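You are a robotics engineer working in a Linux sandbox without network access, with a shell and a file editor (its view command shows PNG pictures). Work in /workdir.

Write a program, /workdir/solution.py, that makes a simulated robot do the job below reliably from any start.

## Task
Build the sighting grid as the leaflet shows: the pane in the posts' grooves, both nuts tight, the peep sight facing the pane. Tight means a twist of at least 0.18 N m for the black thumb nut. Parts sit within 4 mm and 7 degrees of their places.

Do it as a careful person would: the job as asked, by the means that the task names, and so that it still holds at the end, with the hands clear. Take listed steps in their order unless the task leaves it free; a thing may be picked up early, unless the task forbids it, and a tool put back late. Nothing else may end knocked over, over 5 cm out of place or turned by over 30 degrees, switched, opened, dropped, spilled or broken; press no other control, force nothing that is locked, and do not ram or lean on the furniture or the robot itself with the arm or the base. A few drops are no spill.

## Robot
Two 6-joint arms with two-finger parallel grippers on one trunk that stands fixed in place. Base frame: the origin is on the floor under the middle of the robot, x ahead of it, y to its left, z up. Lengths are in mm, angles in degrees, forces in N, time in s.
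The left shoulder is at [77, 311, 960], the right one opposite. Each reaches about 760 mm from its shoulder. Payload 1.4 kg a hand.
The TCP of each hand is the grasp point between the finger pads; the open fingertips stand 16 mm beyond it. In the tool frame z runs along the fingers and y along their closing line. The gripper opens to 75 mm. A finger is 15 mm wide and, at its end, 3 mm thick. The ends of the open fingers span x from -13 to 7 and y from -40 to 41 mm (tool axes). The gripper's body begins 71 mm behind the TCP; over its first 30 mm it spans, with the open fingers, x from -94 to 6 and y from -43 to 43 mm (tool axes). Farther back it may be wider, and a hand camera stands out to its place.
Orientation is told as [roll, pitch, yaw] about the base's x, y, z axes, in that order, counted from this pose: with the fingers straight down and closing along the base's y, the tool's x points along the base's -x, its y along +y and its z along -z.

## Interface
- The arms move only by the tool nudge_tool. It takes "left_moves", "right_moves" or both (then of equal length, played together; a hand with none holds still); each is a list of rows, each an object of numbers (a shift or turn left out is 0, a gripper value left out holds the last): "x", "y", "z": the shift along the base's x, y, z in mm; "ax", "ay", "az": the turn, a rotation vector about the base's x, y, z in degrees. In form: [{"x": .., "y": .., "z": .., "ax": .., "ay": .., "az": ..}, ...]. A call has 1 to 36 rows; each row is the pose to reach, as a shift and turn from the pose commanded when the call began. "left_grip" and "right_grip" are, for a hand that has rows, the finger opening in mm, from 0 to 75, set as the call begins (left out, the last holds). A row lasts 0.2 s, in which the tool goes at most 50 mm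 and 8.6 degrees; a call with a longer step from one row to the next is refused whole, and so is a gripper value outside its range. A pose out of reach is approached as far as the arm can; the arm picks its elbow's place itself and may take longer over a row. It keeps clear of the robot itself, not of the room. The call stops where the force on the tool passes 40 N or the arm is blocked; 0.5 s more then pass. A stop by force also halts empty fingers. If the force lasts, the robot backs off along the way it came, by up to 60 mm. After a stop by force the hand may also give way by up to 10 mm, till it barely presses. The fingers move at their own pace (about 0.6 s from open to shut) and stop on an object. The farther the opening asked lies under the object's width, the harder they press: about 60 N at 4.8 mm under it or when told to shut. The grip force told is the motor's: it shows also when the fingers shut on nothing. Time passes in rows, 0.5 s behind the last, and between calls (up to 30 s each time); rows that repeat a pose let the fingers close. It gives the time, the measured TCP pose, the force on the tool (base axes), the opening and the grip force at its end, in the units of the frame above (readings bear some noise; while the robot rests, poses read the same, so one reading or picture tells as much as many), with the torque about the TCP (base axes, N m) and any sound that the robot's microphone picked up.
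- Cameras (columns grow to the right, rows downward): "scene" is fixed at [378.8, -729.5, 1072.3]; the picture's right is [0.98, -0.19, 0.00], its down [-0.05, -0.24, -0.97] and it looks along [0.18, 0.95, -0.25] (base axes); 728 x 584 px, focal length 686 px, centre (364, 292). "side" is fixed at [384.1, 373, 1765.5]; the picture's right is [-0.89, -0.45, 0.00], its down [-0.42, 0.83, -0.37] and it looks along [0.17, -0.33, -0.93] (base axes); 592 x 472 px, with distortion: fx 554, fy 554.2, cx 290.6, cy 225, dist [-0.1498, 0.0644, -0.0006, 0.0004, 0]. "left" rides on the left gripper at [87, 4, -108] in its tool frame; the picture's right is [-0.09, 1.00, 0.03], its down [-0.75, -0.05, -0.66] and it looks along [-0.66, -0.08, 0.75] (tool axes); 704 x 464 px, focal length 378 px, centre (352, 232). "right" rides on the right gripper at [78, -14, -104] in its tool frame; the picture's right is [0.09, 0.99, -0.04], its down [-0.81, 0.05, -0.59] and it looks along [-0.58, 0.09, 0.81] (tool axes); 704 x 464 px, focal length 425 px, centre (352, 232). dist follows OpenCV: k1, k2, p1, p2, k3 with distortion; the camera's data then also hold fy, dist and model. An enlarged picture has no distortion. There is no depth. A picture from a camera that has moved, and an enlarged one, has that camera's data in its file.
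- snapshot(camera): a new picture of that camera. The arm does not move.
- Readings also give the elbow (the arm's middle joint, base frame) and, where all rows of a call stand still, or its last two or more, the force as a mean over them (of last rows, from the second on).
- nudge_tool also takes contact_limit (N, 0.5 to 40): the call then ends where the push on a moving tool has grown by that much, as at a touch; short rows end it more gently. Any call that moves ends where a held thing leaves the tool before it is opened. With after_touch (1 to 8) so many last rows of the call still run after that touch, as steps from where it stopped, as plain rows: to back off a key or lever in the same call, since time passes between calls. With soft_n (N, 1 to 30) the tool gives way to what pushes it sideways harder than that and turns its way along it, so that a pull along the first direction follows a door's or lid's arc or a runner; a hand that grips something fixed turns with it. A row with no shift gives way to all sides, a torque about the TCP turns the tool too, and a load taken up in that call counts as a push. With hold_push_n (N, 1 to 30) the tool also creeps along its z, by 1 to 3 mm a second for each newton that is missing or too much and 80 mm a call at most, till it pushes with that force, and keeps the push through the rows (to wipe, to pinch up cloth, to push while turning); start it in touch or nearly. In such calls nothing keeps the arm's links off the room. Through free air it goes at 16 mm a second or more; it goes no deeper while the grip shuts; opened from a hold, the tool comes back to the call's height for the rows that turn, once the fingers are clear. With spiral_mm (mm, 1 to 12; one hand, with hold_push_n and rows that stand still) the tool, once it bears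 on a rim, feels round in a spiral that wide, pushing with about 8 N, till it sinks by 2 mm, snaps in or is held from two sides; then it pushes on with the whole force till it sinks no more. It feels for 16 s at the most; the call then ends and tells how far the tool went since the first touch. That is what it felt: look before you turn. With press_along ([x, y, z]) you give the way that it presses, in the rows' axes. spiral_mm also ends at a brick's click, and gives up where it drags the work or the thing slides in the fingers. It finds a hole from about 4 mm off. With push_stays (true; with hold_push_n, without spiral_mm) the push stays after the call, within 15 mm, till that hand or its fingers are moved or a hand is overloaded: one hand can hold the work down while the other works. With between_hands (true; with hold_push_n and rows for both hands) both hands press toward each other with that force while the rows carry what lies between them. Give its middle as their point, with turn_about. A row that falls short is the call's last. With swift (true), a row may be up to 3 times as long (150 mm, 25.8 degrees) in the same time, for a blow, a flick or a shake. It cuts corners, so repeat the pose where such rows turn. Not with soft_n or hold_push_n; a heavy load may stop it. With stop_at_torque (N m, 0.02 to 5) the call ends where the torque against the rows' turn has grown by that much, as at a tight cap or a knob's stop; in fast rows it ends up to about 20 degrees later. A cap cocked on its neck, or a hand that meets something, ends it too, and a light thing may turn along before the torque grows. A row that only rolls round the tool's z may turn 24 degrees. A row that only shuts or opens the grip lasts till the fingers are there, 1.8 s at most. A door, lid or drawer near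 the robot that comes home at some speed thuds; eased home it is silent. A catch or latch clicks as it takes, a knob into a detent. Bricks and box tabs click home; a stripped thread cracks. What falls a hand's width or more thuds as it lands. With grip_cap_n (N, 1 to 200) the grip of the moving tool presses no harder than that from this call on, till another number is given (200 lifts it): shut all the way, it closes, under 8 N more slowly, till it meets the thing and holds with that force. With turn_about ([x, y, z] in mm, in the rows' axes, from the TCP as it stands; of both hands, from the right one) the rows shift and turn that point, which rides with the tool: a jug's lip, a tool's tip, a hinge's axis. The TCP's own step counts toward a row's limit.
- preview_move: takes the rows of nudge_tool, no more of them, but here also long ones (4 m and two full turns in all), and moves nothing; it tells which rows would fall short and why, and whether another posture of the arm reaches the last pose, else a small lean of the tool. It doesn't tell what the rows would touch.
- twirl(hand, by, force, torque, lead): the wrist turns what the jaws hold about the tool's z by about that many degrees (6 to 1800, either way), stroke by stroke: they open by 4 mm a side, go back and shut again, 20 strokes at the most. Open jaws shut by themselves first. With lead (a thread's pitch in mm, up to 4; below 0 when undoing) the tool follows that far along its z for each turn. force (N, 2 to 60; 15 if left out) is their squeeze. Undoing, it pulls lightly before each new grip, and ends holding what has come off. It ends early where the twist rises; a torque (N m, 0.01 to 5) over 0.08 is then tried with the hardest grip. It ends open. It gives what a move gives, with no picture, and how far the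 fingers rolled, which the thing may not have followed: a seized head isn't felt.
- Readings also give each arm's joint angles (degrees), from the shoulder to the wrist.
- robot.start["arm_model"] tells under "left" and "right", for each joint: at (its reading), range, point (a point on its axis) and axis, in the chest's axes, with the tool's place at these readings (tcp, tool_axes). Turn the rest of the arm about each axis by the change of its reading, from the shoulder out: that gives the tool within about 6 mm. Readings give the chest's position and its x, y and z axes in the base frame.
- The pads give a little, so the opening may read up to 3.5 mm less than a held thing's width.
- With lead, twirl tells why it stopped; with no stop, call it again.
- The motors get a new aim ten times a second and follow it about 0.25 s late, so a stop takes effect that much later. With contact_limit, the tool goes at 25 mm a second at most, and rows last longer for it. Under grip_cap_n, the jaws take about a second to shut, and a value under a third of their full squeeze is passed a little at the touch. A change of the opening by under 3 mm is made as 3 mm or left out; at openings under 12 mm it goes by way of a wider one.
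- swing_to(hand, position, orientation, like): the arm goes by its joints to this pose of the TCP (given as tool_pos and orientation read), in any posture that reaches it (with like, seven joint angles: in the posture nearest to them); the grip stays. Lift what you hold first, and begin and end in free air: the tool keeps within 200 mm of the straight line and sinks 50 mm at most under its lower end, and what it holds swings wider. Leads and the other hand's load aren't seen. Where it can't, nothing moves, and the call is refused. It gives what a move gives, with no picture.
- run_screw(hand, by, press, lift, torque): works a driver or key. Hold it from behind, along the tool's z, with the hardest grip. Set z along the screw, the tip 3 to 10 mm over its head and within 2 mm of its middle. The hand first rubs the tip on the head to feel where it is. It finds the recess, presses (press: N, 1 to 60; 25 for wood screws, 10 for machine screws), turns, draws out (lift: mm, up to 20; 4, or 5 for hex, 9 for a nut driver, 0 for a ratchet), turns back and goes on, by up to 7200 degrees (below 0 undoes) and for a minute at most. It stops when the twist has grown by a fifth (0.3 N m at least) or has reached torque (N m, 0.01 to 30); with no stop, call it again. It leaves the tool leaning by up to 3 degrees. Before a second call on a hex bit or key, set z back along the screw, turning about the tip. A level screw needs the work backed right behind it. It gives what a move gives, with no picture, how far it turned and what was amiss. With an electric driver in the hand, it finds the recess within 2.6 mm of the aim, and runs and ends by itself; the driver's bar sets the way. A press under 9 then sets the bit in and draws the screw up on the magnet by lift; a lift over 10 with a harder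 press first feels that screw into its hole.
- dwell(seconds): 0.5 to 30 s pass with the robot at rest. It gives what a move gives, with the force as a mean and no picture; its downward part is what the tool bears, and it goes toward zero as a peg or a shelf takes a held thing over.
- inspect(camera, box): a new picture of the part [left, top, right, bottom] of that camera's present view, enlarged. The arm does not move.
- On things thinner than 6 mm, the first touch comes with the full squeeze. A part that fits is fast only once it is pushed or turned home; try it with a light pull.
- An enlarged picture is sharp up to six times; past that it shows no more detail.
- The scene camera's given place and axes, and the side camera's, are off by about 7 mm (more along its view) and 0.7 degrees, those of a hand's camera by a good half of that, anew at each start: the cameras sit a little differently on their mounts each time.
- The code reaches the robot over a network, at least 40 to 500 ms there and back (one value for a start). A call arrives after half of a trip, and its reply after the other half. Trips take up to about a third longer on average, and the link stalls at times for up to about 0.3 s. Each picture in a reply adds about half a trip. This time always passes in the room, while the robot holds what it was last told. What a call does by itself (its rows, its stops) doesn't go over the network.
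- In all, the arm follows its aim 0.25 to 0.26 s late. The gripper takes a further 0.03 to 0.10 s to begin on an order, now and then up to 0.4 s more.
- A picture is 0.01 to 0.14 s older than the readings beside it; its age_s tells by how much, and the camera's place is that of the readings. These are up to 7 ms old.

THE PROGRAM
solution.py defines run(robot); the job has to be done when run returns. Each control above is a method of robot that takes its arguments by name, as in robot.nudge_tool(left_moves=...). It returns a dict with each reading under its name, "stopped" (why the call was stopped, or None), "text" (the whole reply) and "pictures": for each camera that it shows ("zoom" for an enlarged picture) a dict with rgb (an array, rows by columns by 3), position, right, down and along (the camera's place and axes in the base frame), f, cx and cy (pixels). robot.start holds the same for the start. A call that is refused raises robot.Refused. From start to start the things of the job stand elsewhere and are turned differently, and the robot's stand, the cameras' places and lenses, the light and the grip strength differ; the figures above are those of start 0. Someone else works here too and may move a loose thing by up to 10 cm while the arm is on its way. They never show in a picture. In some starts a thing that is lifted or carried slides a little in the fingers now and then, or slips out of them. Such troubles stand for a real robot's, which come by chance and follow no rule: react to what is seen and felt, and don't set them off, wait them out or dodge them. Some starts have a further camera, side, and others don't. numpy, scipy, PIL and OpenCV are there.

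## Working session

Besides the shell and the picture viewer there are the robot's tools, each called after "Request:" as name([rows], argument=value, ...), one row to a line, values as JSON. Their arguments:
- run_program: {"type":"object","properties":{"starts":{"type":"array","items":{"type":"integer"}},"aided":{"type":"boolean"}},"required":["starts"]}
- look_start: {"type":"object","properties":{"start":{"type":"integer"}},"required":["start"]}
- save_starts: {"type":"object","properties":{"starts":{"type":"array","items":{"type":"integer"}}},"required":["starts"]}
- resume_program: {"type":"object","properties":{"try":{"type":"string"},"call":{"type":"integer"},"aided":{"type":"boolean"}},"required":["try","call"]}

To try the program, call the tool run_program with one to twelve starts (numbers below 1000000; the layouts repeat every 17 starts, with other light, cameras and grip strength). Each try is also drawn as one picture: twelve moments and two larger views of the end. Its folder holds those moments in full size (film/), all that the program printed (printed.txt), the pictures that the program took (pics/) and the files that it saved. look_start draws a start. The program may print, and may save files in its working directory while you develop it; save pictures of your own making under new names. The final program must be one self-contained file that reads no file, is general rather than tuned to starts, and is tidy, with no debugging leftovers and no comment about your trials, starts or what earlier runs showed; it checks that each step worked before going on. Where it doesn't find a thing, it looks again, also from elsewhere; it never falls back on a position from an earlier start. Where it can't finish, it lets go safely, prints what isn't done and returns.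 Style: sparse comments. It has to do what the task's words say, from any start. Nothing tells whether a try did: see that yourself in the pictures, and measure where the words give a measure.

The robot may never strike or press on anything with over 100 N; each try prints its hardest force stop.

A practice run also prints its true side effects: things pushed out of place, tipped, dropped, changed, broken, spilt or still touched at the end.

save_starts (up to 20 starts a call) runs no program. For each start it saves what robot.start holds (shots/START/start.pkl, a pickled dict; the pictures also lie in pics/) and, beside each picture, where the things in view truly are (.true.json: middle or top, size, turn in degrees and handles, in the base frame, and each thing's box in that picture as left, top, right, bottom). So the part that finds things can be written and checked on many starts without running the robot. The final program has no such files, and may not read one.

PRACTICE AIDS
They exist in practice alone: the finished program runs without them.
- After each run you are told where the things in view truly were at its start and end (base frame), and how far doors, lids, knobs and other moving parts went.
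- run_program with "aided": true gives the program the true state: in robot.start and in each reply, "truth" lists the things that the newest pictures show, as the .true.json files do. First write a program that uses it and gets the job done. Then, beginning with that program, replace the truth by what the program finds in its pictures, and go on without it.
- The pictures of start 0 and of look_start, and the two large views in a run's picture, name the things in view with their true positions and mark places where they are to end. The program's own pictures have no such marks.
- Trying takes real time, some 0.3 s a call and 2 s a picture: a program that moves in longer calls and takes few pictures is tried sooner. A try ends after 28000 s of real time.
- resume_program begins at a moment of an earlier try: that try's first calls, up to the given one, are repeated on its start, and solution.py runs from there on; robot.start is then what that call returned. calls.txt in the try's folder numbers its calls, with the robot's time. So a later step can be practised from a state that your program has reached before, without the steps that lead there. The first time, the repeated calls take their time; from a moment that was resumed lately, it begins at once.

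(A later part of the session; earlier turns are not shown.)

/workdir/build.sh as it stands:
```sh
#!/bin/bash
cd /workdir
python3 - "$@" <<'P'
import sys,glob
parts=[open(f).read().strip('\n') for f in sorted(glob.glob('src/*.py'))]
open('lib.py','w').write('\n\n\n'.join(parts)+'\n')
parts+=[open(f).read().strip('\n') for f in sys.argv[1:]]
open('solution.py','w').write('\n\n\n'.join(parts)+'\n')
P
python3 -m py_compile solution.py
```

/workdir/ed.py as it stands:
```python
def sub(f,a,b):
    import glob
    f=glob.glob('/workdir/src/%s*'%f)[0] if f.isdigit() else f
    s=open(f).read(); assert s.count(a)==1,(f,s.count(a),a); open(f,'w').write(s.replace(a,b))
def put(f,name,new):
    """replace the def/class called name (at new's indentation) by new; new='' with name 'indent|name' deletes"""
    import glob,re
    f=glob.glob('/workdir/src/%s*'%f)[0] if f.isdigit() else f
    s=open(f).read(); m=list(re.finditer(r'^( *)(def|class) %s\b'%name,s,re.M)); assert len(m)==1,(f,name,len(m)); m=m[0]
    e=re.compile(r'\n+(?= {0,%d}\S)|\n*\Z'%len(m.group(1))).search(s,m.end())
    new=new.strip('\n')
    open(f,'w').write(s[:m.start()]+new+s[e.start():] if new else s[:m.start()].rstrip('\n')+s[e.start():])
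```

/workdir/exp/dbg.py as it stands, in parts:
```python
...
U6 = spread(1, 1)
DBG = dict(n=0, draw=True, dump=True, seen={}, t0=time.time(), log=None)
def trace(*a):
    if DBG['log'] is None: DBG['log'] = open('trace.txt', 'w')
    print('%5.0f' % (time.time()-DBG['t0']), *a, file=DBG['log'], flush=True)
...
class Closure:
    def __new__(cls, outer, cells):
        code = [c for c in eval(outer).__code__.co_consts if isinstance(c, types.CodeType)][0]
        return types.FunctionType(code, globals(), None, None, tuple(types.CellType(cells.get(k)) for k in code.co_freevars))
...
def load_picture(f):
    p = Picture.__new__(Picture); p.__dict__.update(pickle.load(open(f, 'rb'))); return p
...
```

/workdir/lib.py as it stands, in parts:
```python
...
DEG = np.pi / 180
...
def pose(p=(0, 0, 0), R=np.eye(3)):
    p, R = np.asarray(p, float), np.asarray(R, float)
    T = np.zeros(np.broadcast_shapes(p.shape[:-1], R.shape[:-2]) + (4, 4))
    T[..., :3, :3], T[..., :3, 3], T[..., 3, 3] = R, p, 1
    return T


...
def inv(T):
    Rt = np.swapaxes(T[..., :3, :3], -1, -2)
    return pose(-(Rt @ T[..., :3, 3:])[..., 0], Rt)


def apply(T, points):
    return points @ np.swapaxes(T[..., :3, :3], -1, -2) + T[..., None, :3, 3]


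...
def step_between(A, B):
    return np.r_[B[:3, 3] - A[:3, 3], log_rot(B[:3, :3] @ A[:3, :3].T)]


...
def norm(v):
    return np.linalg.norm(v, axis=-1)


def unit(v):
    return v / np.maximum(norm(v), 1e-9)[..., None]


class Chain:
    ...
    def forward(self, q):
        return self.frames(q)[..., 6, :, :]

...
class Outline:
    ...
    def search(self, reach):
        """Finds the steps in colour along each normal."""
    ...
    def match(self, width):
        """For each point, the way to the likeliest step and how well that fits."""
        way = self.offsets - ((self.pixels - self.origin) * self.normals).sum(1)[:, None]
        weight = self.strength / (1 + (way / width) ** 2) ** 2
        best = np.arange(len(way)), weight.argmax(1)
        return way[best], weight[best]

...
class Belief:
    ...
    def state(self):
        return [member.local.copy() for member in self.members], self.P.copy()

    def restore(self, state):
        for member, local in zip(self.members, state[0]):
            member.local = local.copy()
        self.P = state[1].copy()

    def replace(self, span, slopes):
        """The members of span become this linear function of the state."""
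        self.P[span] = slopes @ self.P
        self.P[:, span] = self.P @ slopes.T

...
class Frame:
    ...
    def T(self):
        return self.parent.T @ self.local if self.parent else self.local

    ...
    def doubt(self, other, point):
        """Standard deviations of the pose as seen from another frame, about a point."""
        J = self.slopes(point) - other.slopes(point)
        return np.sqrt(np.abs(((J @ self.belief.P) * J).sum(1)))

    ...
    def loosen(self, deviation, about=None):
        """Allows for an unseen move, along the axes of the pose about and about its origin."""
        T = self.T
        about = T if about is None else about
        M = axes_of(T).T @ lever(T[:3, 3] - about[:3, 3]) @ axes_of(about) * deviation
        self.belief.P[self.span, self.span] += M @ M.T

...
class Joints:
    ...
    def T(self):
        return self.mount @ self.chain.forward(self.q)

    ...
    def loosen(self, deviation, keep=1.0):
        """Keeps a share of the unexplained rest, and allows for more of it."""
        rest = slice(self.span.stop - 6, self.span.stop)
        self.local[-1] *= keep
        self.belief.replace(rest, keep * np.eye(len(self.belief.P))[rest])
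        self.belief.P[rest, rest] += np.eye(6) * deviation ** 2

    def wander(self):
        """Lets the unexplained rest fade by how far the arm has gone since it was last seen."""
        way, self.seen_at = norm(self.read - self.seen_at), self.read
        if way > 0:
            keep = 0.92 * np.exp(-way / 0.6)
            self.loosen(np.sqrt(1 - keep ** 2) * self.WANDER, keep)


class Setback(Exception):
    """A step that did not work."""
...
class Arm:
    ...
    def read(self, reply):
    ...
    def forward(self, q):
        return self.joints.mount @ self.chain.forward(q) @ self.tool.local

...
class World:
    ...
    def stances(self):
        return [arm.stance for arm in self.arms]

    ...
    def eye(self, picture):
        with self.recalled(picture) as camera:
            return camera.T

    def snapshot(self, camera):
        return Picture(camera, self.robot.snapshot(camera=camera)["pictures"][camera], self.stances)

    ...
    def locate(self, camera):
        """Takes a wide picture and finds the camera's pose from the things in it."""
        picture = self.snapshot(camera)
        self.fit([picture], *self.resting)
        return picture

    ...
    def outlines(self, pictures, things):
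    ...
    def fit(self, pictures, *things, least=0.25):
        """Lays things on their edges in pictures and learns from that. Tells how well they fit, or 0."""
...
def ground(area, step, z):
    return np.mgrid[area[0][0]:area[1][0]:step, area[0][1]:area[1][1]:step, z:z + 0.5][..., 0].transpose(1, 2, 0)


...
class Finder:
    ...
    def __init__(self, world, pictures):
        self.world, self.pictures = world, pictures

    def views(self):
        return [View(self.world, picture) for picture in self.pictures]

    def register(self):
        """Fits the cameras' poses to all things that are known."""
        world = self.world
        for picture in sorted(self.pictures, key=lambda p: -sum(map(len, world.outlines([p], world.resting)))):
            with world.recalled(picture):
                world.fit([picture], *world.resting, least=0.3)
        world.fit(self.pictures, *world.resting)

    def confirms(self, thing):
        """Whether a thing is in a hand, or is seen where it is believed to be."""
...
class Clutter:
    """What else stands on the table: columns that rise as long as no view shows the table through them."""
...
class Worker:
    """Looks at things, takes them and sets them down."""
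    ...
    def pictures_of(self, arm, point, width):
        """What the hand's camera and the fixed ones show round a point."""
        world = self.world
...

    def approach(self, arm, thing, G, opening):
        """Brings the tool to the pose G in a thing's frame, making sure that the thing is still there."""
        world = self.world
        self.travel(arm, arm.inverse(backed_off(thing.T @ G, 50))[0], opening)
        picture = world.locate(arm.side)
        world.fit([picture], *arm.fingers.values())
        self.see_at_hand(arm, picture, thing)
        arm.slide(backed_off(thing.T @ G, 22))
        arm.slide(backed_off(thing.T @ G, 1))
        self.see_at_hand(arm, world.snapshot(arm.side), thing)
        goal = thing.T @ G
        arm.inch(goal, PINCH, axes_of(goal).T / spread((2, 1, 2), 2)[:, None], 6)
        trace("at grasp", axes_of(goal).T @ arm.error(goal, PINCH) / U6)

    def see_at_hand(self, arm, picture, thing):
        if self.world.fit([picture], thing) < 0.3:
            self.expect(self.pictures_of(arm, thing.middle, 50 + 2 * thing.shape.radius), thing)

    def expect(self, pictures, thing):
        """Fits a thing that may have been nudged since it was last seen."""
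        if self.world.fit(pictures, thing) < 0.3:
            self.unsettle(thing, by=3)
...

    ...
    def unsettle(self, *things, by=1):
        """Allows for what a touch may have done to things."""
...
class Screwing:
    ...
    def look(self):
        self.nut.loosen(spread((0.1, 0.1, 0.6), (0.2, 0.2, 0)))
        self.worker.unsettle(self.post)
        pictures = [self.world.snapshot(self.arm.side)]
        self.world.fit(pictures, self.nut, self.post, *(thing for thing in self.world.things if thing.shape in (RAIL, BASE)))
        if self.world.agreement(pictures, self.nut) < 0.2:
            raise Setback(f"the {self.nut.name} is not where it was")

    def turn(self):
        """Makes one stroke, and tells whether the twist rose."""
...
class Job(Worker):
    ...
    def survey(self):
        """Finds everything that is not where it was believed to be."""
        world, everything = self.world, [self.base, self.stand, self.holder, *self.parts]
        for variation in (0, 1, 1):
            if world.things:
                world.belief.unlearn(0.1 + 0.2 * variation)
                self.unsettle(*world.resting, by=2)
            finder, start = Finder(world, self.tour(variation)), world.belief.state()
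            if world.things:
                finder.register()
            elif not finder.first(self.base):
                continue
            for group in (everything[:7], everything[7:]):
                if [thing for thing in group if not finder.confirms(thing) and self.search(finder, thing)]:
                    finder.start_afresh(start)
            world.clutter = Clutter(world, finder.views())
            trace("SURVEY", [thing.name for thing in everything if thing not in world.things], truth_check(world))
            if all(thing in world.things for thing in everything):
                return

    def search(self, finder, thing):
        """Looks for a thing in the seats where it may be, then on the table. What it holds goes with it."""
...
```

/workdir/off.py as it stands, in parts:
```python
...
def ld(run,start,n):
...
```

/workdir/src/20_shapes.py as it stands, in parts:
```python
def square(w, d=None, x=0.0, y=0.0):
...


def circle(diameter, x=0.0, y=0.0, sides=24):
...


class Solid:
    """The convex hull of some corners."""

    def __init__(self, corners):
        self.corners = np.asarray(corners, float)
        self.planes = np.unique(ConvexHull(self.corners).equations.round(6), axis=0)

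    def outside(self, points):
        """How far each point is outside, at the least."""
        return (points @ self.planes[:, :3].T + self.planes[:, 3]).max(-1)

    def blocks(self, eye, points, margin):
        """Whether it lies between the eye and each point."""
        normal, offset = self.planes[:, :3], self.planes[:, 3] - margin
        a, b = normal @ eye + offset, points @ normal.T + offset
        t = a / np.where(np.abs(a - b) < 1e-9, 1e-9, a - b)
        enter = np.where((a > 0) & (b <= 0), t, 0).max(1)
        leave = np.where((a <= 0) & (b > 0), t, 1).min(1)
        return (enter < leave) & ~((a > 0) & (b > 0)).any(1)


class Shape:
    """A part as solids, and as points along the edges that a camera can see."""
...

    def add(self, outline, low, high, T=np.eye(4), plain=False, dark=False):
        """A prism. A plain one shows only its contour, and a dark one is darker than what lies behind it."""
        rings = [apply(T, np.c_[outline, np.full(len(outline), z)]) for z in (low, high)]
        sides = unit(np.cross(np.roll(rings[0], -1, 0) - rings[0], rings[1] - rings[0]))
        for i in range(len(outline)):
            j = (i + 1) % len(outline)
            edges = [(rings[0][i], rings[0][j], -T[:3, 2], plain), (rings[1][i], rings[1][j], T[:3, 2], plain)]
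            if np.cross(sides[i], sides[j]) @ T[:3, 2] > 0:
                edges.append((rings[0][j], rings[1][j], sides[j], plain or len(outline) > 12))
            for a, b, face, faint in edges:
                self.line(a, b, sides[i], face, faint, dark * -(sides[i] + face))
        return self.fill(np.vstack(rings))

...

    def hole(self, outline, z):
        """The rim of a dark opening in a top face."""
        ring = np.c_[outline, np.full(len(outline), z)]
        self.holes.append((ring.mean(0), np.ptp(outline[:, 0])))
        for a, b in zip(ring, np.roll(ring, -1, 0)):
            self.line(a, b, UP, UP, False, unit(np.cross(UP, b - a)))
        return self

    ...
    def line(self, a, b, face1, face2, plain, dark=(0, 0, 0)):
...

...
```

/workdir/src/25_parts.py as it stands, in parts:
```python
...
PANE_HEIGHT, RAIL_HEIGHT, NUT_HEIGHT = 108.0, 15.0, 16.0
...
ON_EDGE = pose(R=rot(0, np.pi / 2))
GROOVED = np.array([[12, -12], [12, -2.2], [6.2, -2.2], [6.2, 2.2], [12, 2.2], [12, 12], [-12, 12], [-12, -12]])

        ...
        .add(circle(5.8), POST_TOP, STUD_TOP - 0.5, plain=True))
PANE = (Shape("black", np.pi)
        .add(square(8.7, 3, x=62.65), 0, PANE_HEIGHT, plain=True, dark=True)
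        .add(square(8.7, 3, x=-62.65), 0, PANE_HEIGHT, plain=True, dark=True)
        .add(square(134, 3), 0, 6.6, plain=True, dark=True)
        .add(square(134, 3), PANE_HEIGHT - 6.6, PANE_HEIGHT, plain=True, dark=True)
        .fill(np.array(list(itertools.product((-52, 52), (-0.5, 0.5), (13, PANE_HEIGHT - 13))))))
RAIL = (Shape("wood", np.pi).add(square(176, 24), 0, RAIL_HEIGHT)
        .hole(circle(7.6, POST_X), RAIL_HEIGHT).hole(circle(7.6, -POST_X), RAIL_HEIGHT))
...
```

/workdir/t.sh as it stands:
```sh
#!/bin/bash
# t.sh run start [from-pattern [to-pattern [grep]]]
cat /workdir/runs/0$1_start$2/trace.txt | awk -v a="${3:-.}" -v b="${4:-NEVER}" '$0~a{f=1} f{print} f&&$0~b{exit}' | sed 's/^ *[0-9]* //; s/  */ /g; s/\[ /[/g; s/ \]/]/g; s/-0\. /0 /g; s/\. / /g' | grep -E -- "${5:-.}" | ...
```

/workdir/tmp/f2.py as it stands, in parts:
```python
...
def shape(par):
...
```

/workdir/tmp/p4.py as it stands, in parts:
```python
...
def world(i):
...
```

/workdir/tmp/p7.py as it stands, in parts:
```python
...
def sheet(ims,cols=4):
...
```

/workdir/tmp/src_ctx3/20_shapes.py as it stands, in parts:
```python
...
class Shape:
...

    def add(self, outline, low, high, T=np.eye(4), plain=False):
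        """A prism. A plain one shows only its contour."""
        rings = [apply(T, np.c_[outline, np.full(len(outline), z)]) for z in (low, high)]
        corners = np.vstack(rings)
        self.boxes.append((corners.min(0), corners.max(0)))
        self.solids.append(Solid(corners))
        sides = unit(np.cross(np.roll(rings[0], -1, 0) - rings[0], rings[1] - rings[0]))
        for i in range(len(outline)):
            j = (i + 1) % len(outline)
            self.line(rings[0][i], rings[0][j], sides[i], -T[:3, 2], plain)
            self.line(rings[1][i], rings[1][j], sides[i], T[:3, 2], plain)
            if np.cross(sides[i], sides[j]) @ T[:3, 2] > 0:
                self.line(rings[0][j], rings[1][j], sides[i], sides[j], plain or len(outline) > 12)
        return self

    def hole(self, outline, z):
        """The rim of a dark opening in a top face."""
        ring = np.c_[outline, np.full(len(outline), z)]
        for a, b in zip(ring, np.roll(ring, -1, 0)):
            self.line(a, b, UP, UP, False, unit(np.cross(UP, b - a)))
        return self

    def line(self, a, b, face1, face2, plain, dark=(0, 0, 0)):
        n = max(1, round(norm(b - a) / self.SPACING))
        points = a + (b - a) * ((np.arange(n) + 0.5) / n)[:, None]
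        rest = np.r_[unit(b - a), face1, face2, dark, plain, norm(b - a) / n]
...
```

```bash
cd /workdir && export OMP_NUM_THREADS=1 OPENBLAS_NUM_THREADS=1; grep -h -B2 'at grasp' runs/039_start*/trace.txt | grep ' pane ' | awk '{print $5}' | tr '\n' ' '; (echo "exec(open('off.py').read())"; cat tmp/p7.py; echo "
ims=[]
for c in [(39,7,202),(39,14,218)]:
    w,pics,things=ld(*c); w.fit(pics,*things); p=pics[0]; im=p.rgb[...,::-1].copy()
    for x in w.outlines([p],things[:1]):
        x.search(5); wt=x.match(1.2*max(1,.3*x.scale.mean()))[1]
        for (u,v),g in zip(x.pixels,wt): cv2.circle(im,(int(u*16),int(v*16)),16,(0,255,0) if g>.3 else (255,0,255),-1,16,4)
    ims.append(im)
sheet(ims,2)") | python3 - | cut -c1-150
```

```text
le:137/0.34 le:203/0.47 ri:144/0.49 ri:190/0.55 ri:171/0.00 ri:169/0.00 le:150/0.58 le:194/0.40 le:156/0.53 le:204/0.65 ri:132/0.28 ri:132/0.29 le:126/0.33 le:203/0.80 ri:128/0.33 ri:177/0.57     0   fit 1 pane ri:168/0.25 [ 0.   0.1 -0.1  0.   0.   0. ]
    0   fit 2 all left nut 0.13 post 0.92 rail 0.69
```

View /workdir/tmp/a.png

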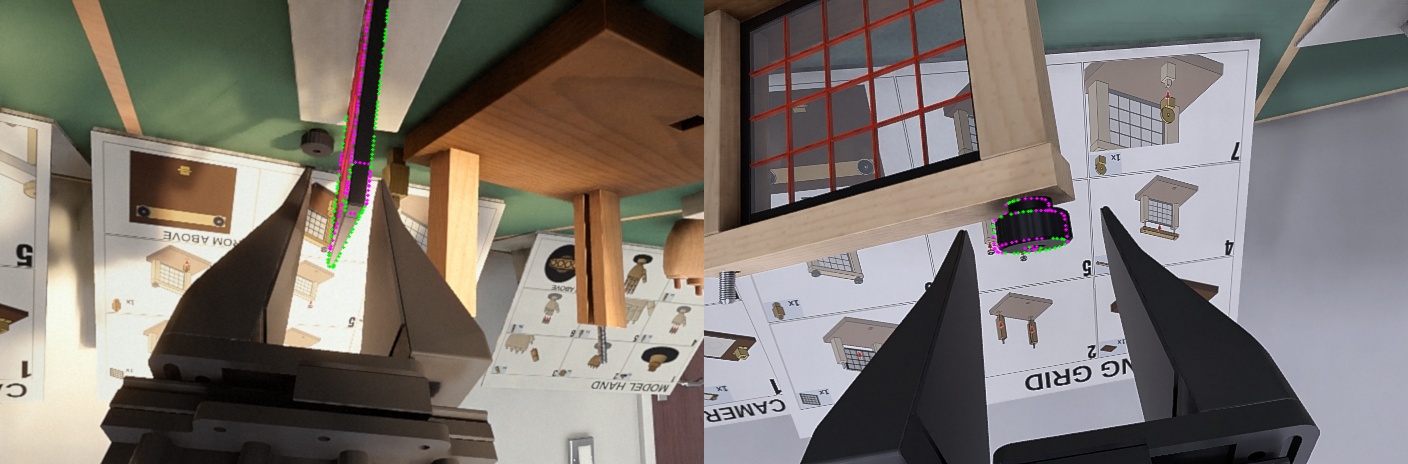

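```bash
cd /workdir && python3 - <<'E'
from ed import *
s=open('src/20_shapes.py').read()
a=s.index('    def add(self, outline'); b=s.index('    def hole(self')
s=s[:a]+'''    def add(self, outline, low, high, T=np.eye(4), plain=False):
        """A prism. A plain one shows only its contour."""
        return self.fill(outline, low, high, T).draw(outline, low, high, T, plain)

    def fill(self, outline, low, high, T):
        """The room that a prism takes."""
        corners = np.vstack(rings(outline, low, high, T))
        self.boxes.append((corners.min(0), corners.max(0)))
        self.solids.append(Solid(corners))
        return self

    def draw(self, outline, low, high, T, plain, dark=False):
        """The edges of a prism. Those of a dark one count only against a lighter ground."""
        bottom, top = rings(outline, low, high, T)
        sides = unit(np.cross(np.roll(bottom, -1, 0) - bottom, top - bottom))
        for i in range(len(outline)):
            j = (i + 1) % len(outline)
            edges = [(bottom[i], bottom[j], -T[:3, 2], plain), (top[i], top[j], T[:3, 2], plain)]
            if np.cross(sides[i], sides[j]) @ T[:3, 2] > 0:
                edges.append((bottom[j], top[j], sides[j], plain or len(outline) > 12))
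            for a, b, face, faint in edges:
                self.line(a, b, sides[i], face, faint, dark * -(sides[i] + face))
        return self

'''+s[b:]
s=s.replace('''class Solid:''','''def rings(outline, low, high, T):
    return [apply(T, np.c_[outline, np.full(len(outline), z)]) for z in (low, high)]


class Solid:''')
open('src/20_shapes.py','w').write(s)
s=open('src/25_parts.py').read()
a=s.index('PANE = (Shape'); b=s.index('RAIL = (Shape')
s=s[:a]+'''PANE = (Shape("black", np.pi)
        .draw(square(134, PANE_HEIGHT), -1.5, 1.5, IN_PANE, plain=True, dark=True)
        .draw(square(116.6, 94.8)[::-1], -1.5, 1.5, IN_PANE, plain=True, dark=True)
        .fill(square(8.7, PANE_HEIGHT, x=62.65), -1.5, 1.5, IN_PANE).fill(square(134, 6.6, y=50.7), -1.5, 1.5, IN_PANE)
        .fill(square(8.7, PANE_HEIGHT, x=-62.65), -1.5, 1.5, IN_PANE).fill(square(134, 6.6, y=-50.7), -1.5, 1.5, IN_PANE)
        .fill(square(104, 82), -0.5, 0.5, IN_PANE))
'''+s[b:]
s=s.replace('GROOVED =','IN_PANE = pose((0, 0, PANE_HEIGHT / 2)) @ ON_EDGE\nGROOVED =')
open('src/25_parts.py','w').write(s)
sub('85','''            raise Setback(f"the {self.nut.name} is not where it was")

    def turn''','''            self.worker.expect(self.worker.pictures_of(self.arm, self.nut.middle, 80), self.nut)

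    def turn''')
E
./build.sh exp/dbg.py; export OMP_NUM_THREADS=1 OPENBLAS_NUM_THREADS=1; (echo "exec(open('off.py').read())"; cat tmp/p7.py; cat <<'E'
import re,io
DBG['log']=io.StringIO(); ims=[]
for f in sorted(glob.glob('runs/03[689]_start*/trace.txt')):
    L=open(f).read().split('\n'); run,st=map(int,re.findall(r'(\d+)_start(\d+)',f)[0]); r=[]
    for i,l in enumerate(L):
        m=re.match(r'\s*\d+\s+fit (\d+) pane (..:\d+/\S+) \[',l)
        if m:
            w,pics,things=ld(run,st,int(m[1])); q=w.fit(pics,*things); r.append('%s>%.2f'%(m[2][-4:],q))
            if q<.3:
                p=pics[0]; im=p.rgb[...,::-1].copy()
                for x in w.outlines([p],things[:1]):
                    x.search(5); wt=x.match(1.2*max(1,.3*x.scale.mean()))[1]
                    for (u,v),g in zip(x.pixels,wt): cv2.circle(im,(int(u*16),int(v*16)),16,(0,255,0) if g>.3 else (255,0,255),-1,16,4)
                ims.append(im[:330,220:500])
    print(run,st,*r)
if ims: sheet(ims[:6],6)
E
) | python3 - | cut -c1-150
```

```text
36 10 0.50>0.68 0.66>0.42
36 11 0.31>0.43 0.35>0.36
36 13 0.17>0.29 0.41>0.00
36 15 0.35>0.54 0.76>0.75
36 16 0.56>0.65 0.50>0.57
36 4 0.56>0.52 0.46>0.00
36 8 0.42>0.28 0.13>0.26
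36 9 0.32>0.42 0.46>0.53
38 0 0.55>0.93 0.78>0.64
38 1 0.32>0.32 0.40>0.41
38 12 0.49>0.49 0.54>0.57
38 14 0.14>0.35 0.54>0.40
38 2 0.44>0.82 0.48>0.57
38 3 0.49>0.60 0.48>0.64
38 51
38 6 0.54>0.47 0.53>0.50
39 12 0.34>0.56 0.47>0.56
39 14 0.49>0.77 0.55>0.64
39 18 0.01>0.00 0.00>0.00
39 19 0.58>0.60 0.40>0.61
39 3 0.53>0.59 0.65>0.69
39 5 0.37>0.58 0.28>0.87
39 51 0.33>0.75 0.80>0.78
39 7 0.31>0.48 0.25>0.36 0.29>0.41 0.29>0.57 0.33>0.33 0.57>0.49 0.30>0.38 0.33>0.38 0.34>0.37 0.39>0.33 0.05>0.32 0.04>0.47
```

View /workdir/tmp/a.png

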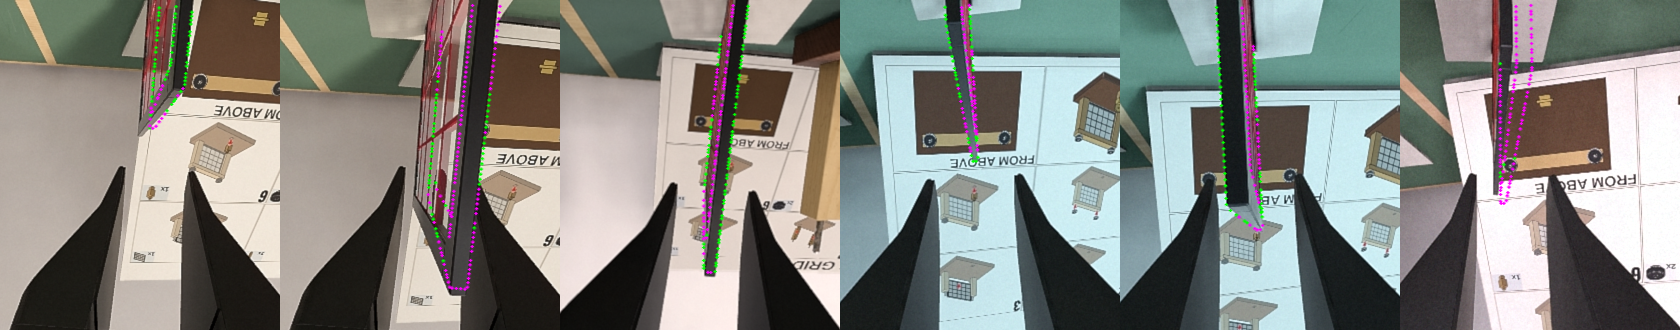

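```bash
cd /workdir && ./t.sh 39 18 '= pane' 'in hand'; python3 - <<'E'
from ed import *
put('80','see_at_hand','''    def see_at_hand(self, arm, picture, thing):
        """Fits a thing in the hand's picture, and calls in the fixed cameras if that is doubtful."""
        if self.world.fit([picture], thing) < 0.35:
            arm.joints.loosen(0.3 * DEG)
            self.unsettle(thing)
            self.expect(self.pictures_of(arm, thing.middle, 50 + 2 * thing.shape.radius), thing)
''')
E
./build.sh exp/dbg.py; export OMP_NUM_THREADS=1 OPENBLAS_NUM_THREADS=1; (echo "exec(open('off.py').read())"; cat tmp/p7.py; cat <<'E'
import re
L=open('runs/039_start18/trace.txt').read(); n=int(re.search(r'= pane.*\n.*fit (\d+)',L)[1])
w,pics,things=ld(39,18,n); a=w.arms[1]; T=a.T
print(a.camera.doubt(things[0],a.T[:3,3])/U6)
w.fit(pics,*things); print(step_between(T,a.T)/U6)
im=pics[0].rgb[...,::-1].copy()
for x in w.outlines(pics,things):
    for (u,v) in x.pixels: cv2.circle(im,(int(u*16),int(v*16)),16,(255,0,255),-1,16,4)
cv2.imwrite('tmp/a.png',im)
w,pics,things=ld(39,18,n+3); a=w.arms[1]; W=Worker.__new__(Worker); W.world=w; T=a.T
a.joints.loosen(.3*DEG); W.unsettle(things[0]); W.expect(pics,things[0]); print(step_between(T,a.T)/U6)
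E
) | python3 - | cut -c1-150
```

```text
===== pane in the grooves right 0.6 tilt 40 clock 214.3
 fit 131 all right lder 0.02 post 0.09 pane 0.03
 fit 132 inger ri:86/0.49 ri:88/0.46 [0 0 0 0 0 0.1]
 fit 133 pane ri:130/0.01 [0 0 0 0 0 0.]
 fit 134 pane ri:132/0.02 sc:247/0.62 si:92/0.39 [-0.2 0.2 0 0 0 0.]
 fit 135 pane ri:171/0.00 [0 0 0 0 0 0.]
 fit 136 pane ri:169/0.00 sc:214/0.67 si:60/0.40 [0 0 0 0 0 0.]
at grasp [-0.06 -0.93 0.38 0.1 0.16 -0.01]
opening 2.2 49.8
 fit 137 pane ri:170/0.03 sc:353/0.50 si:95/0.02 [-1 3.4 1.8 0.7 -0.1 0.6]
 load 0 0 0.33
 fit 138 pane ri:162/0.29 sc:355/0.57 si:99/0.19 [0.6 5.3 0.7 0.6 -0.1 0.2]
 load 0 0.25 0.46
in hand [4.43 0.39 1.17 -0.08 0.79 0.13] 2.1
[0.89 0.56 0.58 0.1  0.17 0.1 ]
    0   fit 1 all right lder 0.91 post 0.44 pane 0.44
[ 3.98  1.1   3.43  0.04 -0.33 -0.3 ]
    0   fit 2 pane ri:106/0.53 sc:261/0.72 si:79/0.57 [-0.5 -0.6  0.6 -0.2  0.1  0.3]
[ 2.95  3.14  4.2   0.21 -0.67  0.1 ]
```

View /workdir/tmp/a.png

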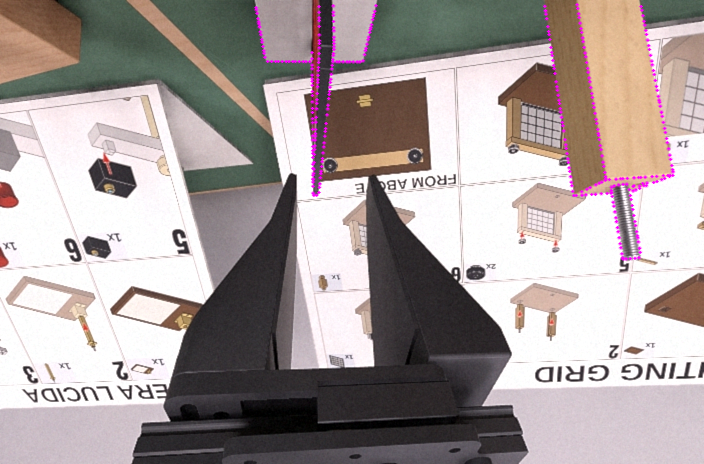

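```bash
cd /workdir && grep -n 'locate(' src/*.py; export OMP_NUM_THREADS=1 OPENBLAS_NUM_THREADS=1; (echo "exec(open('off.py').read())"; cat <<'E'
import re,io
DBG['log']=io.StringIO(); DBG['draw']=False
for f in sorted(glob.glob('runs/039_start*/trace.txt')):
    L=open(f).read().split('\n'); run,st=map(int,re.findall(r'(\d+)_start(\d+)',f)[0]); r=[]; on=False
    for i,l in enumerate(L):
        if '=====' in l: on='screw' not in l
        if 'SETBACK' in l or 'RESULT peep' in l: on=False
        m=re.match(r'\s*\d+\s+fit (\d+) all (left|right)',l)
        if m and on:
            w,pics,things=ld(run,st,int(m[1])); a=w.arms[m[2]=='right']
            if len(pics)>1: continue
            a.joints.wander(); d=a.tool.doubt(w.table,a.T[:3,3])[:3]; T=inv(w.table.T)@a.T; s=w.belief.state()
            q0=w.fit(pics,*things); T0=inv(w.table.T)@a.T; w.belief.restore(s)
            a.joints.loosen(.4*DEG); q=w.fit(pics,*things); e=step_between(T,inv(w.table.T)@a.T)[:3]
            r.append('%s%.0f/%.0fs%s'%(m[2][0],norm(e),np.abs(e/d).max(),'' if q0>.5 and norm(step_between(T0,inv(w.table.T)@a.T)[:3])<2 else '(%.1f,%.1f)'%(q0,q)))
    print(st,*r)
E
) | python3 - | cut -c1-330
```

```text
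src/60_world.py:69:    def locate(self, camera):
src/80_work.py:65:        world.locate(arm.side)
src/80_work.py:76:        picture = world.locate(arm.side)
src/80_work.py:245:        picture = world.locate(arm.side)
src/85_screw.py:86:        self.world.locate(arm.side)
12 r3/2s l4/3s r3/2s r1/2s l2/2s r0/0s l2/1s r2/1s l1/1s l2/2s r1/1s l1/1s l1/1s r2/2s l1/1s r2/1s l0/0s r1/1s r2/2s l2/2s r1/1s l1/1s r1/1s l2/2s
14 l2/1s r2/1s l1/1s l1/1s r0/0s l1/1s r2/2s l1/1s r1/1s r1/1s l1/1s r1/1s l1/1s r1/1s l1/1s l1/1s r2/2s l1/1s r5/3s l2/1s r3/2s l1/1s r1/1s l1/1s l0/0s r0/1s l1/1s
18 l3/2s r16/7s(0.0,1.0) l1/1s l1/1s r14/8s(0.0,0.9) l1/1s r7/4s l3/2s r2/2s r9/5s l1/1s r1/1s l1/1s r3/3s l1/1s r4/3s l2/2s r2/1s l3/3s r2/3s l1/1s r1/1s l3/3s r1/1s
19 l4/3s r5/3s l5/3s r1/1s l3/3s r1/1s l2/2s r1/1s l2/2s r1/1s l3/4s r1/1s l2/2s r1/1s l1/1s r2/2s l2/2s r1/1s l1/1s r0/0s l1/1s r3/2s l4/5s r1/1s
3 r1/1s r1/1s l5/3s l1/1s r0/0s l3/2s l1/1s r2/2s l2/2s l1/1s r1/1s l1/1s l1/1s r1/1s l1/1s l1/1s r1/1s l1/1s l3/5s(0.8,0.5) r1/1s l1/1s l1/1s r1/1s l3/3s l2/5s r1/1s l1/2s
5 l1/1s r3/2s l1/1s l1/1s r1/1s l1/1s r1/1s l2/1s r1/1s r3/2s l1/1s r1/1s r2/1s l1/1s r1/1s r0/0s l2/2s r1/1s l3/2s r1/1s l1/1s r1/1s l0/0s l2/1s r2/2s l1/1s r1/1s
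51 l3/2s l3/3s r2/1s l3/3s r1/1s l2/2s r0/0s r1/1s l3/2s r1/1s l0/0s r2/2s l1/1s l1/1s r1/1s l2/1s l0/0s r0/0s l0/0s l1/1s r1/1s l1/1s l2/1s r1/1s(0.6,0.7) l1/0s l2/2s r0/0s l1/1s
7 l2/1s r5/3s l1/1s r1/0s l4/3s r2/1s r1/1s r3/2s l2/2s r1/1s l2/1s r1/1s l1/1s l2/1s r2/2s l1/1s r0/0s l2/1s r1/1s r1/1s l2/2s r1/1s l1/1s r1/1s l0/0s
```

```bash
cd /workdir && ./t.sh 39 18 . 'STEP 1' 'all|base|SURVEY' | cut -c1-130 | head -64; export OMP_NUM_THREADS=1 OPENBLAS_NUM_THREADS=1; (echo "exec(open('off.py').read())"; cat <<'E'
for s in ('step1','step10'):
    w,J=ld(39,18,s)
    a=w.arms[1]; print(s,a.joints.local[:3]/DEG,step_between(pose(a.chain.root),a.joints.shoulder.T)/U6, step_between(np.eye(4),a.tool.local)/U6)
E
) | python3 - | cut -c1-200
```

```text
 fit 3 base le:178/0.39 [15.6 -10.2 -8.8 0 0 2.5]
 fit 4 base ri:178/0.55 [-2.4 3.8 -5.6 0 0 -1.9]
 fit 5 base le:170/0.57 [10.9 -2.2 2.4 0 0 0.]
 fit 6 base le:224/0.57 [0.7 -1.1 -0.2 0 0 -0.2]
 fit 7 base ri:180/0.58 [-0.3 0.1 0.9 0 0 -0.3]
 fit 8 base si:102/0.53 [2.7 2.6 -1.6 0 0 0.9]
 fit 9 base ri:148/0.59 [0.2 0.1 1.9 0 0 0.1]
 fit 10 base le:174/0.47 [0 0.3 0 0 0 -0.]
marks base [-2.03 10.37]
 fit 11 base le:218/0.65 [-0.1 0.1 0 0 0 -0.]
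 fit 12 base le:194/0.65 [-0.5 0.3 0.4 0 0 -0.]
 fit 13 base ri:187/0.66 [0.5 0 -0.3 0 0 0.1]
 fit 14 base ri:178/0.66 [0.4 -0.1 -0.2 0 0 -0.]
 fit 15 base le:176/0.59 [0 0 0.1 0 0 -0.]
 fit 16 base ri:181/0.67 [-0.4 0 0.4 0 0 0.]
 fit 17 base le:163/0.67 [0.1 0 0 0 0 -0.]
 fit 18 base ri:147/0.75 [0 0 0.6 0 0 0.]
 fit 19 base sc:140/0.59 [1.6 -1.8 -0.3 0 0 0.]
 fit 20 base si:102/0.66 [1.2 -0.7 -0.3 0 0 -0.]
 fit 21 base ri:85/0.45 [-0.2 -0.7 -0.1 0 0 0.]
 fit 22 base le:66/0.37 [-0.3 0.1 0.2 0 0 0.]
 fit 23 base ri:49/0.48 [0.1 0.2 -0.1 0 0 -0.]
 fit 24 base le:40/0.46 [-0.5 -0.2 0.1 0 0 0.]
 fit 25 base sc:141/0.60 si:102/0.67 le:218/0.63 le:163/0.67 le:194/0.63 le:176/0.58 le:64/0.37 le:40/0.48 ri:187/0.64 ri:178/0.58
confirm base 0.66
 fit 34 all left base 0.64 lder 0.74 lder 0.94 post 0.57 post 0.09 pane 0.59 rail 0.83
 fit 35 all left base 0.65 lder 0.74 lder 0.53 post 0.66 post 0.73 pane 0.56 rail 0.43
 fit 36 all right base 0.54 lder 0.83 lder 0.71 post 0.65 post 0.70 pane 0.41
 fit 37 all right base 0.62 lder 0.79 lder 0.43 post 0.63 pane 0.57 rail 0.76
 fit 38 all left base 0.65 lder 0.47 lder 0.91 post 0.65 post 0.56 pane 0.62 rail 0.62
 fit 39 all scene base 0.58 lder 0.55 lder 0.64 post 0.49 post 0.48 pane 0.65 rail 0.89
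 fit 40 all right base 0.69 lder 0.93 lder 0.61 post 0.66 post 0.60 pane 0.64
 fit 41 all right base 0.73 lder 0.79 post 0.62 post 0.64 rail 0.68
 fit 42 all left base 0.63 lder 0.65 lder 0.68 post 0.49 post 0.59 rail 0.65
 fit 43 all side base 0.68 lder 0.57 lder 0.49 post 0.49 post 0.60 pane 0.61 rail 0.72
 fit 44 all left base 0.55 lder 0.53 post 0.61 post 0.60 rail 0.79
 fit 45 all right base 0.44 lder 0.63 lder 0.55 pane 0.45 rail 0.83
 fit 46 all left base 0.60 lder 0.54 post 0.88 post 0.58
 fit 47 all right base 0.46 lder 0.61 pane 0.47
 fit 48 all scene base 0.59 lder 0.56 lder 0.65 post 0.50 post 0.48 pane 0.66 rail 0.91 base 0.70 lder 0.57 lder 0.50 post 0.51 po
 fit 54 all left base 0.63 lder 0.71 lder 0.92 post 0.59 post 0.61 pane 0.59 rail 0.84 nut 0.75 nut 0.58
 fit 55 all left base 0.62 lder 0.46 lder 0.95 post 0.66 post 0.60 pane 0.63 rail 0.60 nut 0.69 nut 0.58 stem 0.64 ight 0.49
 fit 56 all left base 0.63 lder 0.73 lder 0.46 post 0.64 post 0.69 pane 0.57 rail 0.47 nut 0.77 stem 0.62
 fit 57 all left base 0.63 lder 0.65 lder 0.68 post 0.55 post 0.61 rail 0.65 nut 0.72 nut 0.62 stem 0.56 ight 0.55
 fit 58 all right base 0.64 lder 0.77 lder 0.43 post 0.68 pane 0.58 rail 0.79 stem 0.68 ight 0.63
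 fit 59 all right base 0.54 lder 0.85 lder 0.71 post 0.62 post 0.67 pane 0.51 nut 0.63
 fit 60 all scene base 0.57 lder 0.54 lder 0.65 post 0.47 post 0.48 pane 0.66 rail 0.88 nut 0.67 stem 0.61
 fit 61 all side base 0.68 lder 0.55 lder 0.46 post 0.50 post 0.60 pane 0.58 rail 0.74 nut 0.65 nut 0.61 stem 0.55 ight 0.45
 fit 62 all right base 0.74 lder 0.80 post 0.61 post 0.64 rail 0.68 stem 0.58 ight 0.71
 fit 63 all right base 0.69 lder 0.94 lder 0.62 post 0.66 post 0.58 pane 0.65 stem 0.68
 fit 64 all right base 0.45 lder 0.63 lder 0.53 pane 0.45 rail 0.72 nut 0.63 nut 0.73 stem 0.50 ight 0.51
 fit 65 all left base 0.53 lder 0.51 post 0.62 post 0.62 rail 0.73 nut 0.56 stem 0.78 ight 0.48
 fit 66 all right base 0.53 lder 0.62 pane 0.49 nut 0.74
 fit 67 all left base 0.63 lder 0.53 post 0.87 post 0.61
 fit 68 all scene base 0.59 lder 0.56 lder 0.67 post 0.48 post 0.48 pane 0.66 rail 0.92 nut 0.70 stem 0.62 base 0.70 lder 0.57 lde
SURVEY [] base 5/0 0 1 1 1 0 1 1 1 1 1 1
step1 [[-0.42  0.37  0.98 -0.03 -1.04 -1.75]
 [-0.04  0.08  1.69  0.07 -0.27 -0.03]
 [ 0.    0.08  0.03  0.2   0.15  0.  ]] [ 6.49 -3.54 -0.03 -0.31 -1.07 -0.07] [-1.3  -1.2  -3.25  0.09 -0.03 -0.16]
step10 [[-0.42  0.75 -1.25  1.29 -0.81 -1.63]
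 [-0.01  0.01  0.67  0.19 -0.45 -0.  ]
 [ 0.    0.05  0.16  0.32  0.23  0.  ]] [ 7.76 -3.94 -0.1  -0.09 -0.95 -0.07] [-0.45 -0.62 -2.3   0.03 -0.16 -0.2 ]
```

```bash
cd /workdir && export OMP_NUM_THREADS=1 OPENBLAS_NUM_THREADS=1; (echo "exec(open('off.py').read())"; cat <<'E'
import re,io
DBG['log']=io.StringIO(); DBG['draw']=False
for st in (18,19,5):
    w,_,_=ld(39,st,1); loc=[a.camera.local for a in w.arms]; E=[]
    for f in sorted(glob.glob(f'runs/039_start{st}/dump/p0*')):
        p=load_picture(f)
        if p.camera in ('left','right') and p.stances and p.f<500:
            k=p.camera=='right'; E.append(step_between(w.arms[k].chain.forward(p.stances[k][0])@loc[k],p.told)/U6)
    E=np.array(E); print(st,len(E),np.percentile(norm(E[:,:3]),[50,90,99,100]),np.percentile(norm(E[:,3:]),[50,90,99,100]))
for n in (25,34,36,37,38,40,41,42,45,46,47,48,49,58,59,60,62,63,64,65,66,67,68,69):
    w,pics,things=ld(39,18,n); a=w.arms[1]; print(n,pics[0].camera,a.joints.local[0]/DEG,a.joints.local[1]/DEG)
E
) | python3 - | cut -c1-200
```

```text
18 149 [0.36 0.63 1.01 1.38] [0.09 0.14 0.2  0.21]
19 144 [0.37 0.59 0.75 0.78] [0.1  0.14 0.18 0.18]
5 185 [0.29 0.51 0.66 0.69] [0.13 0.2  0.24 0.29]
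25 scene [-0.26  0.1  -0.8   1.29 -0.71 -1.75] [ 0.05 -0.02  0.46  0.03 -0.33  0.1 ]
34 left [0. 0. 0. 0. 0. 0.] [0. 0. 0. 0. 0. 0.]
36 right [0. 0. 0. 0. 0. 0.] [0. 0. 0. 0. 0. 0.]
37 right [ 0.33 -0.02 -0.05  0.44  0.04 -0.91] [ 0.04  0.   -0.    0.01 -0.   -0.08]
38 left [ 0.16 -0.58 -0.15  1.43 -0.33 -0.81] [ 0.14 -0.04  0.15 -0.01  0.   -0.36]
40 right [ 0.19 -0.48 -0.19  1.34 -0.3  -1.15] [ 0.14 -0.05  0.16 -0.02  0.   -0.36]
41 right [-0.17 -0.65 -0.13  1.27 -0.45 -1.57] [ 0.09  0.02  0.18 -0.05 -0.09 -0.26]
42 left [-0.36 -0.71 -0.17  1.47 -0.77 -1.76] [ 0.19  0.08  0.22 -0.06 -0.05  0.01]
45 right [-0.46 -0.71 -0.11  1.38 -0.78 -1.79] [ 0.18  0.08  0.23 -0.06 -0.05  0.02]
46 left [-0.5  -0.14 -0.16  1.19 -0.77 -1.84] [ 0.17 -0.02  0.3  -0.03 -0.04  0.05]
47 right [-0.49 -0.14 -0.16  1.19 -0.77 -1.84] [ 0.17 -0.02  0.3  -0.03 -0.04  0.05]
48 scene [-0.4  -0.09 -0.09  1.14 -0.84 -1.75] [ 0.13 -0.01  0.32 -0.02 -0.16  0.03]
49 scene [-0.41  0.19  0.7   0.15 -1.06 -1.77] [-0.03  0.06  1.79  0.07 -0.27 -0.04]
58 right [0. 0. 0. 0. 0. 0.] [0. 0. 0. 0. 0. 0.]
59 right [ 0.14 -0.24 -0.28  0.69 -0.14 -0.69] [ 0.01  0.01  0.01  0.02  0.   -0.  ]
60 scene [-0.25 -0.21 -0.32  1.36 -0.43 -1.27] [ 0.15 -0.08  0.15 -0.01  0.   -0.23]
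62 right [-0.2  -0.28 -0.27  1.29 -0.36 -1.49] [ 0.14 -0.09  0.16 -0.02  0.   -0.25]
63 right [-0.76 -0.61 -0.12  1.41 -0.8  -2.05] [ 0.15  0.07  0.22 -0.08  0.05  0.02]
64 right [-0.76 -0.55 -0.08  1.35 -0.8  -2.07] [ 0.14  0.05  0.22 -0.12  0.01  0.03]
65 left [-0.61  0.15 -0.1   1.04 -0.78 -1.93] [ 0.17 -0.11  0.28 -0.09 -0.02  0.06]
66 right [-0.61  0.15 -0.07  1.01 -0.78 -1.93] [ 0.17 -0.11  0.28 -0.09 -0.02  0.06]
67 left [-0.51  0.15  0.05  0.92 -0.88 -1.82] [ 0.12 -0.08  0.33 -0.05 -0.13  0.04]
68 scene [-0.5   0.15  0.06  0.91 -0.88 -1.82] [ 0.12 -0.08  0.33 -0.05 -0.13  0.04]
69 left [-0.42  0.37  0.98 -0.03 -1.04 -1.75] [-0.04  0.08  1.69  0.07 -0.27 -0.03]
```

```bash
cd /workdir && export OMP_NUM_THREADS=1 OPENBLAS_NUM_THREADS=1; (echo "exec(open('off.py').read())"; cat <<'E'
import re,io
DBG['log']=io.StringIO(); DBG['draw']=False
for f in sorted(glob.glob('runs/03[89]_start*/trace.txt')):
    L=open(f).read(); run,st=map(int,re.findall(r'(\d+)_start(\d+)',f)[0])
    head,tail=L.split('STEP 1 ',1); n=int(re.findall(r'fit (\d+) all',head)[-1])
    seq=ld(run,st,n)[0].belief.state(); joint=ld(run,st,'step1')[0].belief.state(); r=[]
    for side in ('left','right'):
        m=re.search(r'fit (\d+) all '+side,tail)
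        if not m: continue
        w,pics,things=ld(run,st,int(m[1])); a=w.arms[side=='right']
        w0=ld(run,st,'step1')[0]
        things=[t for t in things if norm(t.place-w0.belief.members[w.belief.members.index(t)].place)<3]
        for s in (joint,seq):
            w.belief.restore(s); a.joints.loosen(a.joints.WANDER,0); a.joints.seen_at=a.joints.read
            d=a.tool.doubt(w.table,a.T[:3,3])[:3]; T=inv(w.table.T)@a.T
            a.joints.loosen(.4*DEG); q=w.fit(pics,*things); e=step_between(T,inv(w.table.T)@a.T)[:3]
            r.append('%.1f/%.1fs'%(norm(e),np.abs(e/d).max()))
        r.append('|')
    print(st,*r)
E
) | python3 - | cut -c1-200
```

```text
0 1.7/1.1s 2.4/1.0s | 2.5/1.7s 1.9/0.9s |
1 2.2/1.7s 0.6/0.4s | 4.6/2.7s 1.4/0.5s |
12 5.7/3.4s 4.4/1.6s | 2.1/2.1s 2.0/2.0s |
14 1.1/0.8s 0.9/0.5s | 3.9/2.5s 2.8/1.0s |
2 4.1/2.8s 5.2/2.0s | 1.1/1.1s 0.8/0.9s |
3 0.8/0.6s 2.5/1.0s | 2.9/2.2s 2.0/1.1s |
51 2.7/2.2s 0.9/0.3s | 1.2/0.9s 1.0/0.4s |
6 3.9/2.1s 3.5/1.0s | 2.3/1.1s 2.0/0.6s |
12 3.6/3.3s 1.9/1.3s | 3.2/2.0s 1.5/1.2s |
14 1.6/1.2s 0.8/0.5s | 1.6/1.1s 3.3/1.4s |
18 2.7/1.9s 0.4/0.3s | 15.4/7.2s 3.3/0.9s |
19 3.6/2.5s 4.1/1.3s | 4.9/2.9s 1.8/0.5s |
3 5.0/2.7s 2.2/0.7s | 1.0/0.6s 1.7/0.8s |
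5 1.3/0.8s 1.0/0.5s | 2.6/2.1s 1.1/0.5s |
51 2.8/1.9s 1.2/0.4s | 1.6/1.1s 1.5/0.5s |
7 1.5/1.4s 0.6/0.5s | 5.5/3.4s 2.4/0.9s |
```

```bash
cd /workdir && python3 - <<'E'
from ed import *
sub('65','''        self.world, self.pictures = world, pictures
''','''        self.world, self.pictures, self.sound = world, pictures, world.belief.state()
''')
sub('65','''        world.fit(self.pictures, *world.resting)

    def confirms''','''        # One belief that suits all pictures at once serves the search, but strains what is learnt of the arms.
        self.sound = world.belief.state()
        world.fit(self.pictures, *world.resting)

    def confirms''')
sub('90','''            world.clutter = Clutter(world, finder.views())
''','''            world.clutter = Clutter(world, finder.views())
            world.belief.restore(finder.sound)
''')
put('60','locate','''    def locate(self, arm):
        """Takes a picture with a hand's camera and finds the hand's pose from the things in it."""
        picture, before = self.snapshot(arm.side), self.belief.state()
        if self.fit([picture], *self.resting) < 0.5:
            self.belief.restore(before)
            arm.joints.loosen(0.5 * DEG)
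            self.fit([picture], *self.resting, least=0.35)
        return picture
''')
E
sed -i 's/locate(arm.side)/locate(arm)/' src/*.py; ./build.sh exp/dbg.py; export OMP_NUM_THREADS=1 OPENBLAS_NUM_THREADS=1
for k in 0 1; do (cat tmp/p5.py; echo "
f=Belief.restore
def r(b,s):
    global last
    last=[m.T for m in b.members if isinstance(m,Thing) and m.name in('base','pane holder','post holder')]; f(b,s)
    last=[step_between(a,m.T)[:3].round(1) for a,m in zip(last,[m for m in b.members if isinstance(m,Thing) and m.name in('base','pane holder','post holder')])]
Belief.restore=r
for i in range($k,17,2): J=job_of(i,True); print('   ',last[0],sim(J).count('*'),flush=True)") | python3 - > tmp/o$k.txt 2>&1 & done; wait; cat tmp/o[01].txt | paste - -
```

```text
0 11 base 6/0 0 0 1 1 1 1 0 1 1 1 1	    [ 0.8 -0.2  0.7] 0
2 11 base 4/0 0 0 1 1 1 0 1 0 1 1 1	    [-0.  -0.4 -1.2] 0
4 11 base 3/0 0 2 1 1 1 2 1 1 1 1 2	    [-0.2 -0.3  0.7] 0
6 11 base 1/0 0 1 2 3 3 1 1 2 2 2 2	    [ 0.7 -0.3 -0.1] 0
8 11 base 7/0 0 1 1 1 1 1 2 1 1 2 1	    [ 0.7 -0.3  0.1] 0
10 11 base 2/0 0 1 1 1 1 2 1 0 1 2 2	    [ 1.  -0.2  1.1] 0
12 11 base 6/0 0 0 2 2 2 1 1 0 2 1 2	    [ 0.1 -0.4 -0.6] 0
14 11 base 3/0 0 1 2 1 2 2 1 1 1 1 2	    [ 0.1  0.1 -0.9] 0
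16 11 base 7/0 0 1 0 1 1 1 0 1 1 2 2	    [-0.3  0.1  1.9] 0
1 11 base 4/0 0 2 1 1 0 1 2 2 1 1 1	    [-0.   0.4 -0.3] 0
3 11 base 3/0 0 1 1 2 2 1 1 2 1 1 2	    [ 0.5  0.4 -1. ] 0
5 11 base 5/0 0 1 1 2 1 1 1 1 1 2 2	    [ 0.7  0.  -0.7] 0
7 11 base 4/0 0 1 1 1 1 1 2 1 1 1 1	    [ 0.7  0.1 -0.7] 0
9 11 base 7/0 0 1 1 1 1 1 2 1 1 1 2	    [0.5 0.  0.1] 0
11 11 base 4/0 0 3 2 1 2 3 3 1 3 3 3	    [ 0.4 -0.7 -0.6] 0
13 11 base 5/0 0 1 3 2 2 1 2 1 3 1 2	    [0.3 0.4 0.3] 0
15 11 base 6/0 0 2 1 2 2 1 1 1 1 1 2	    [ 0.2  0.2 -0.3] 0
```

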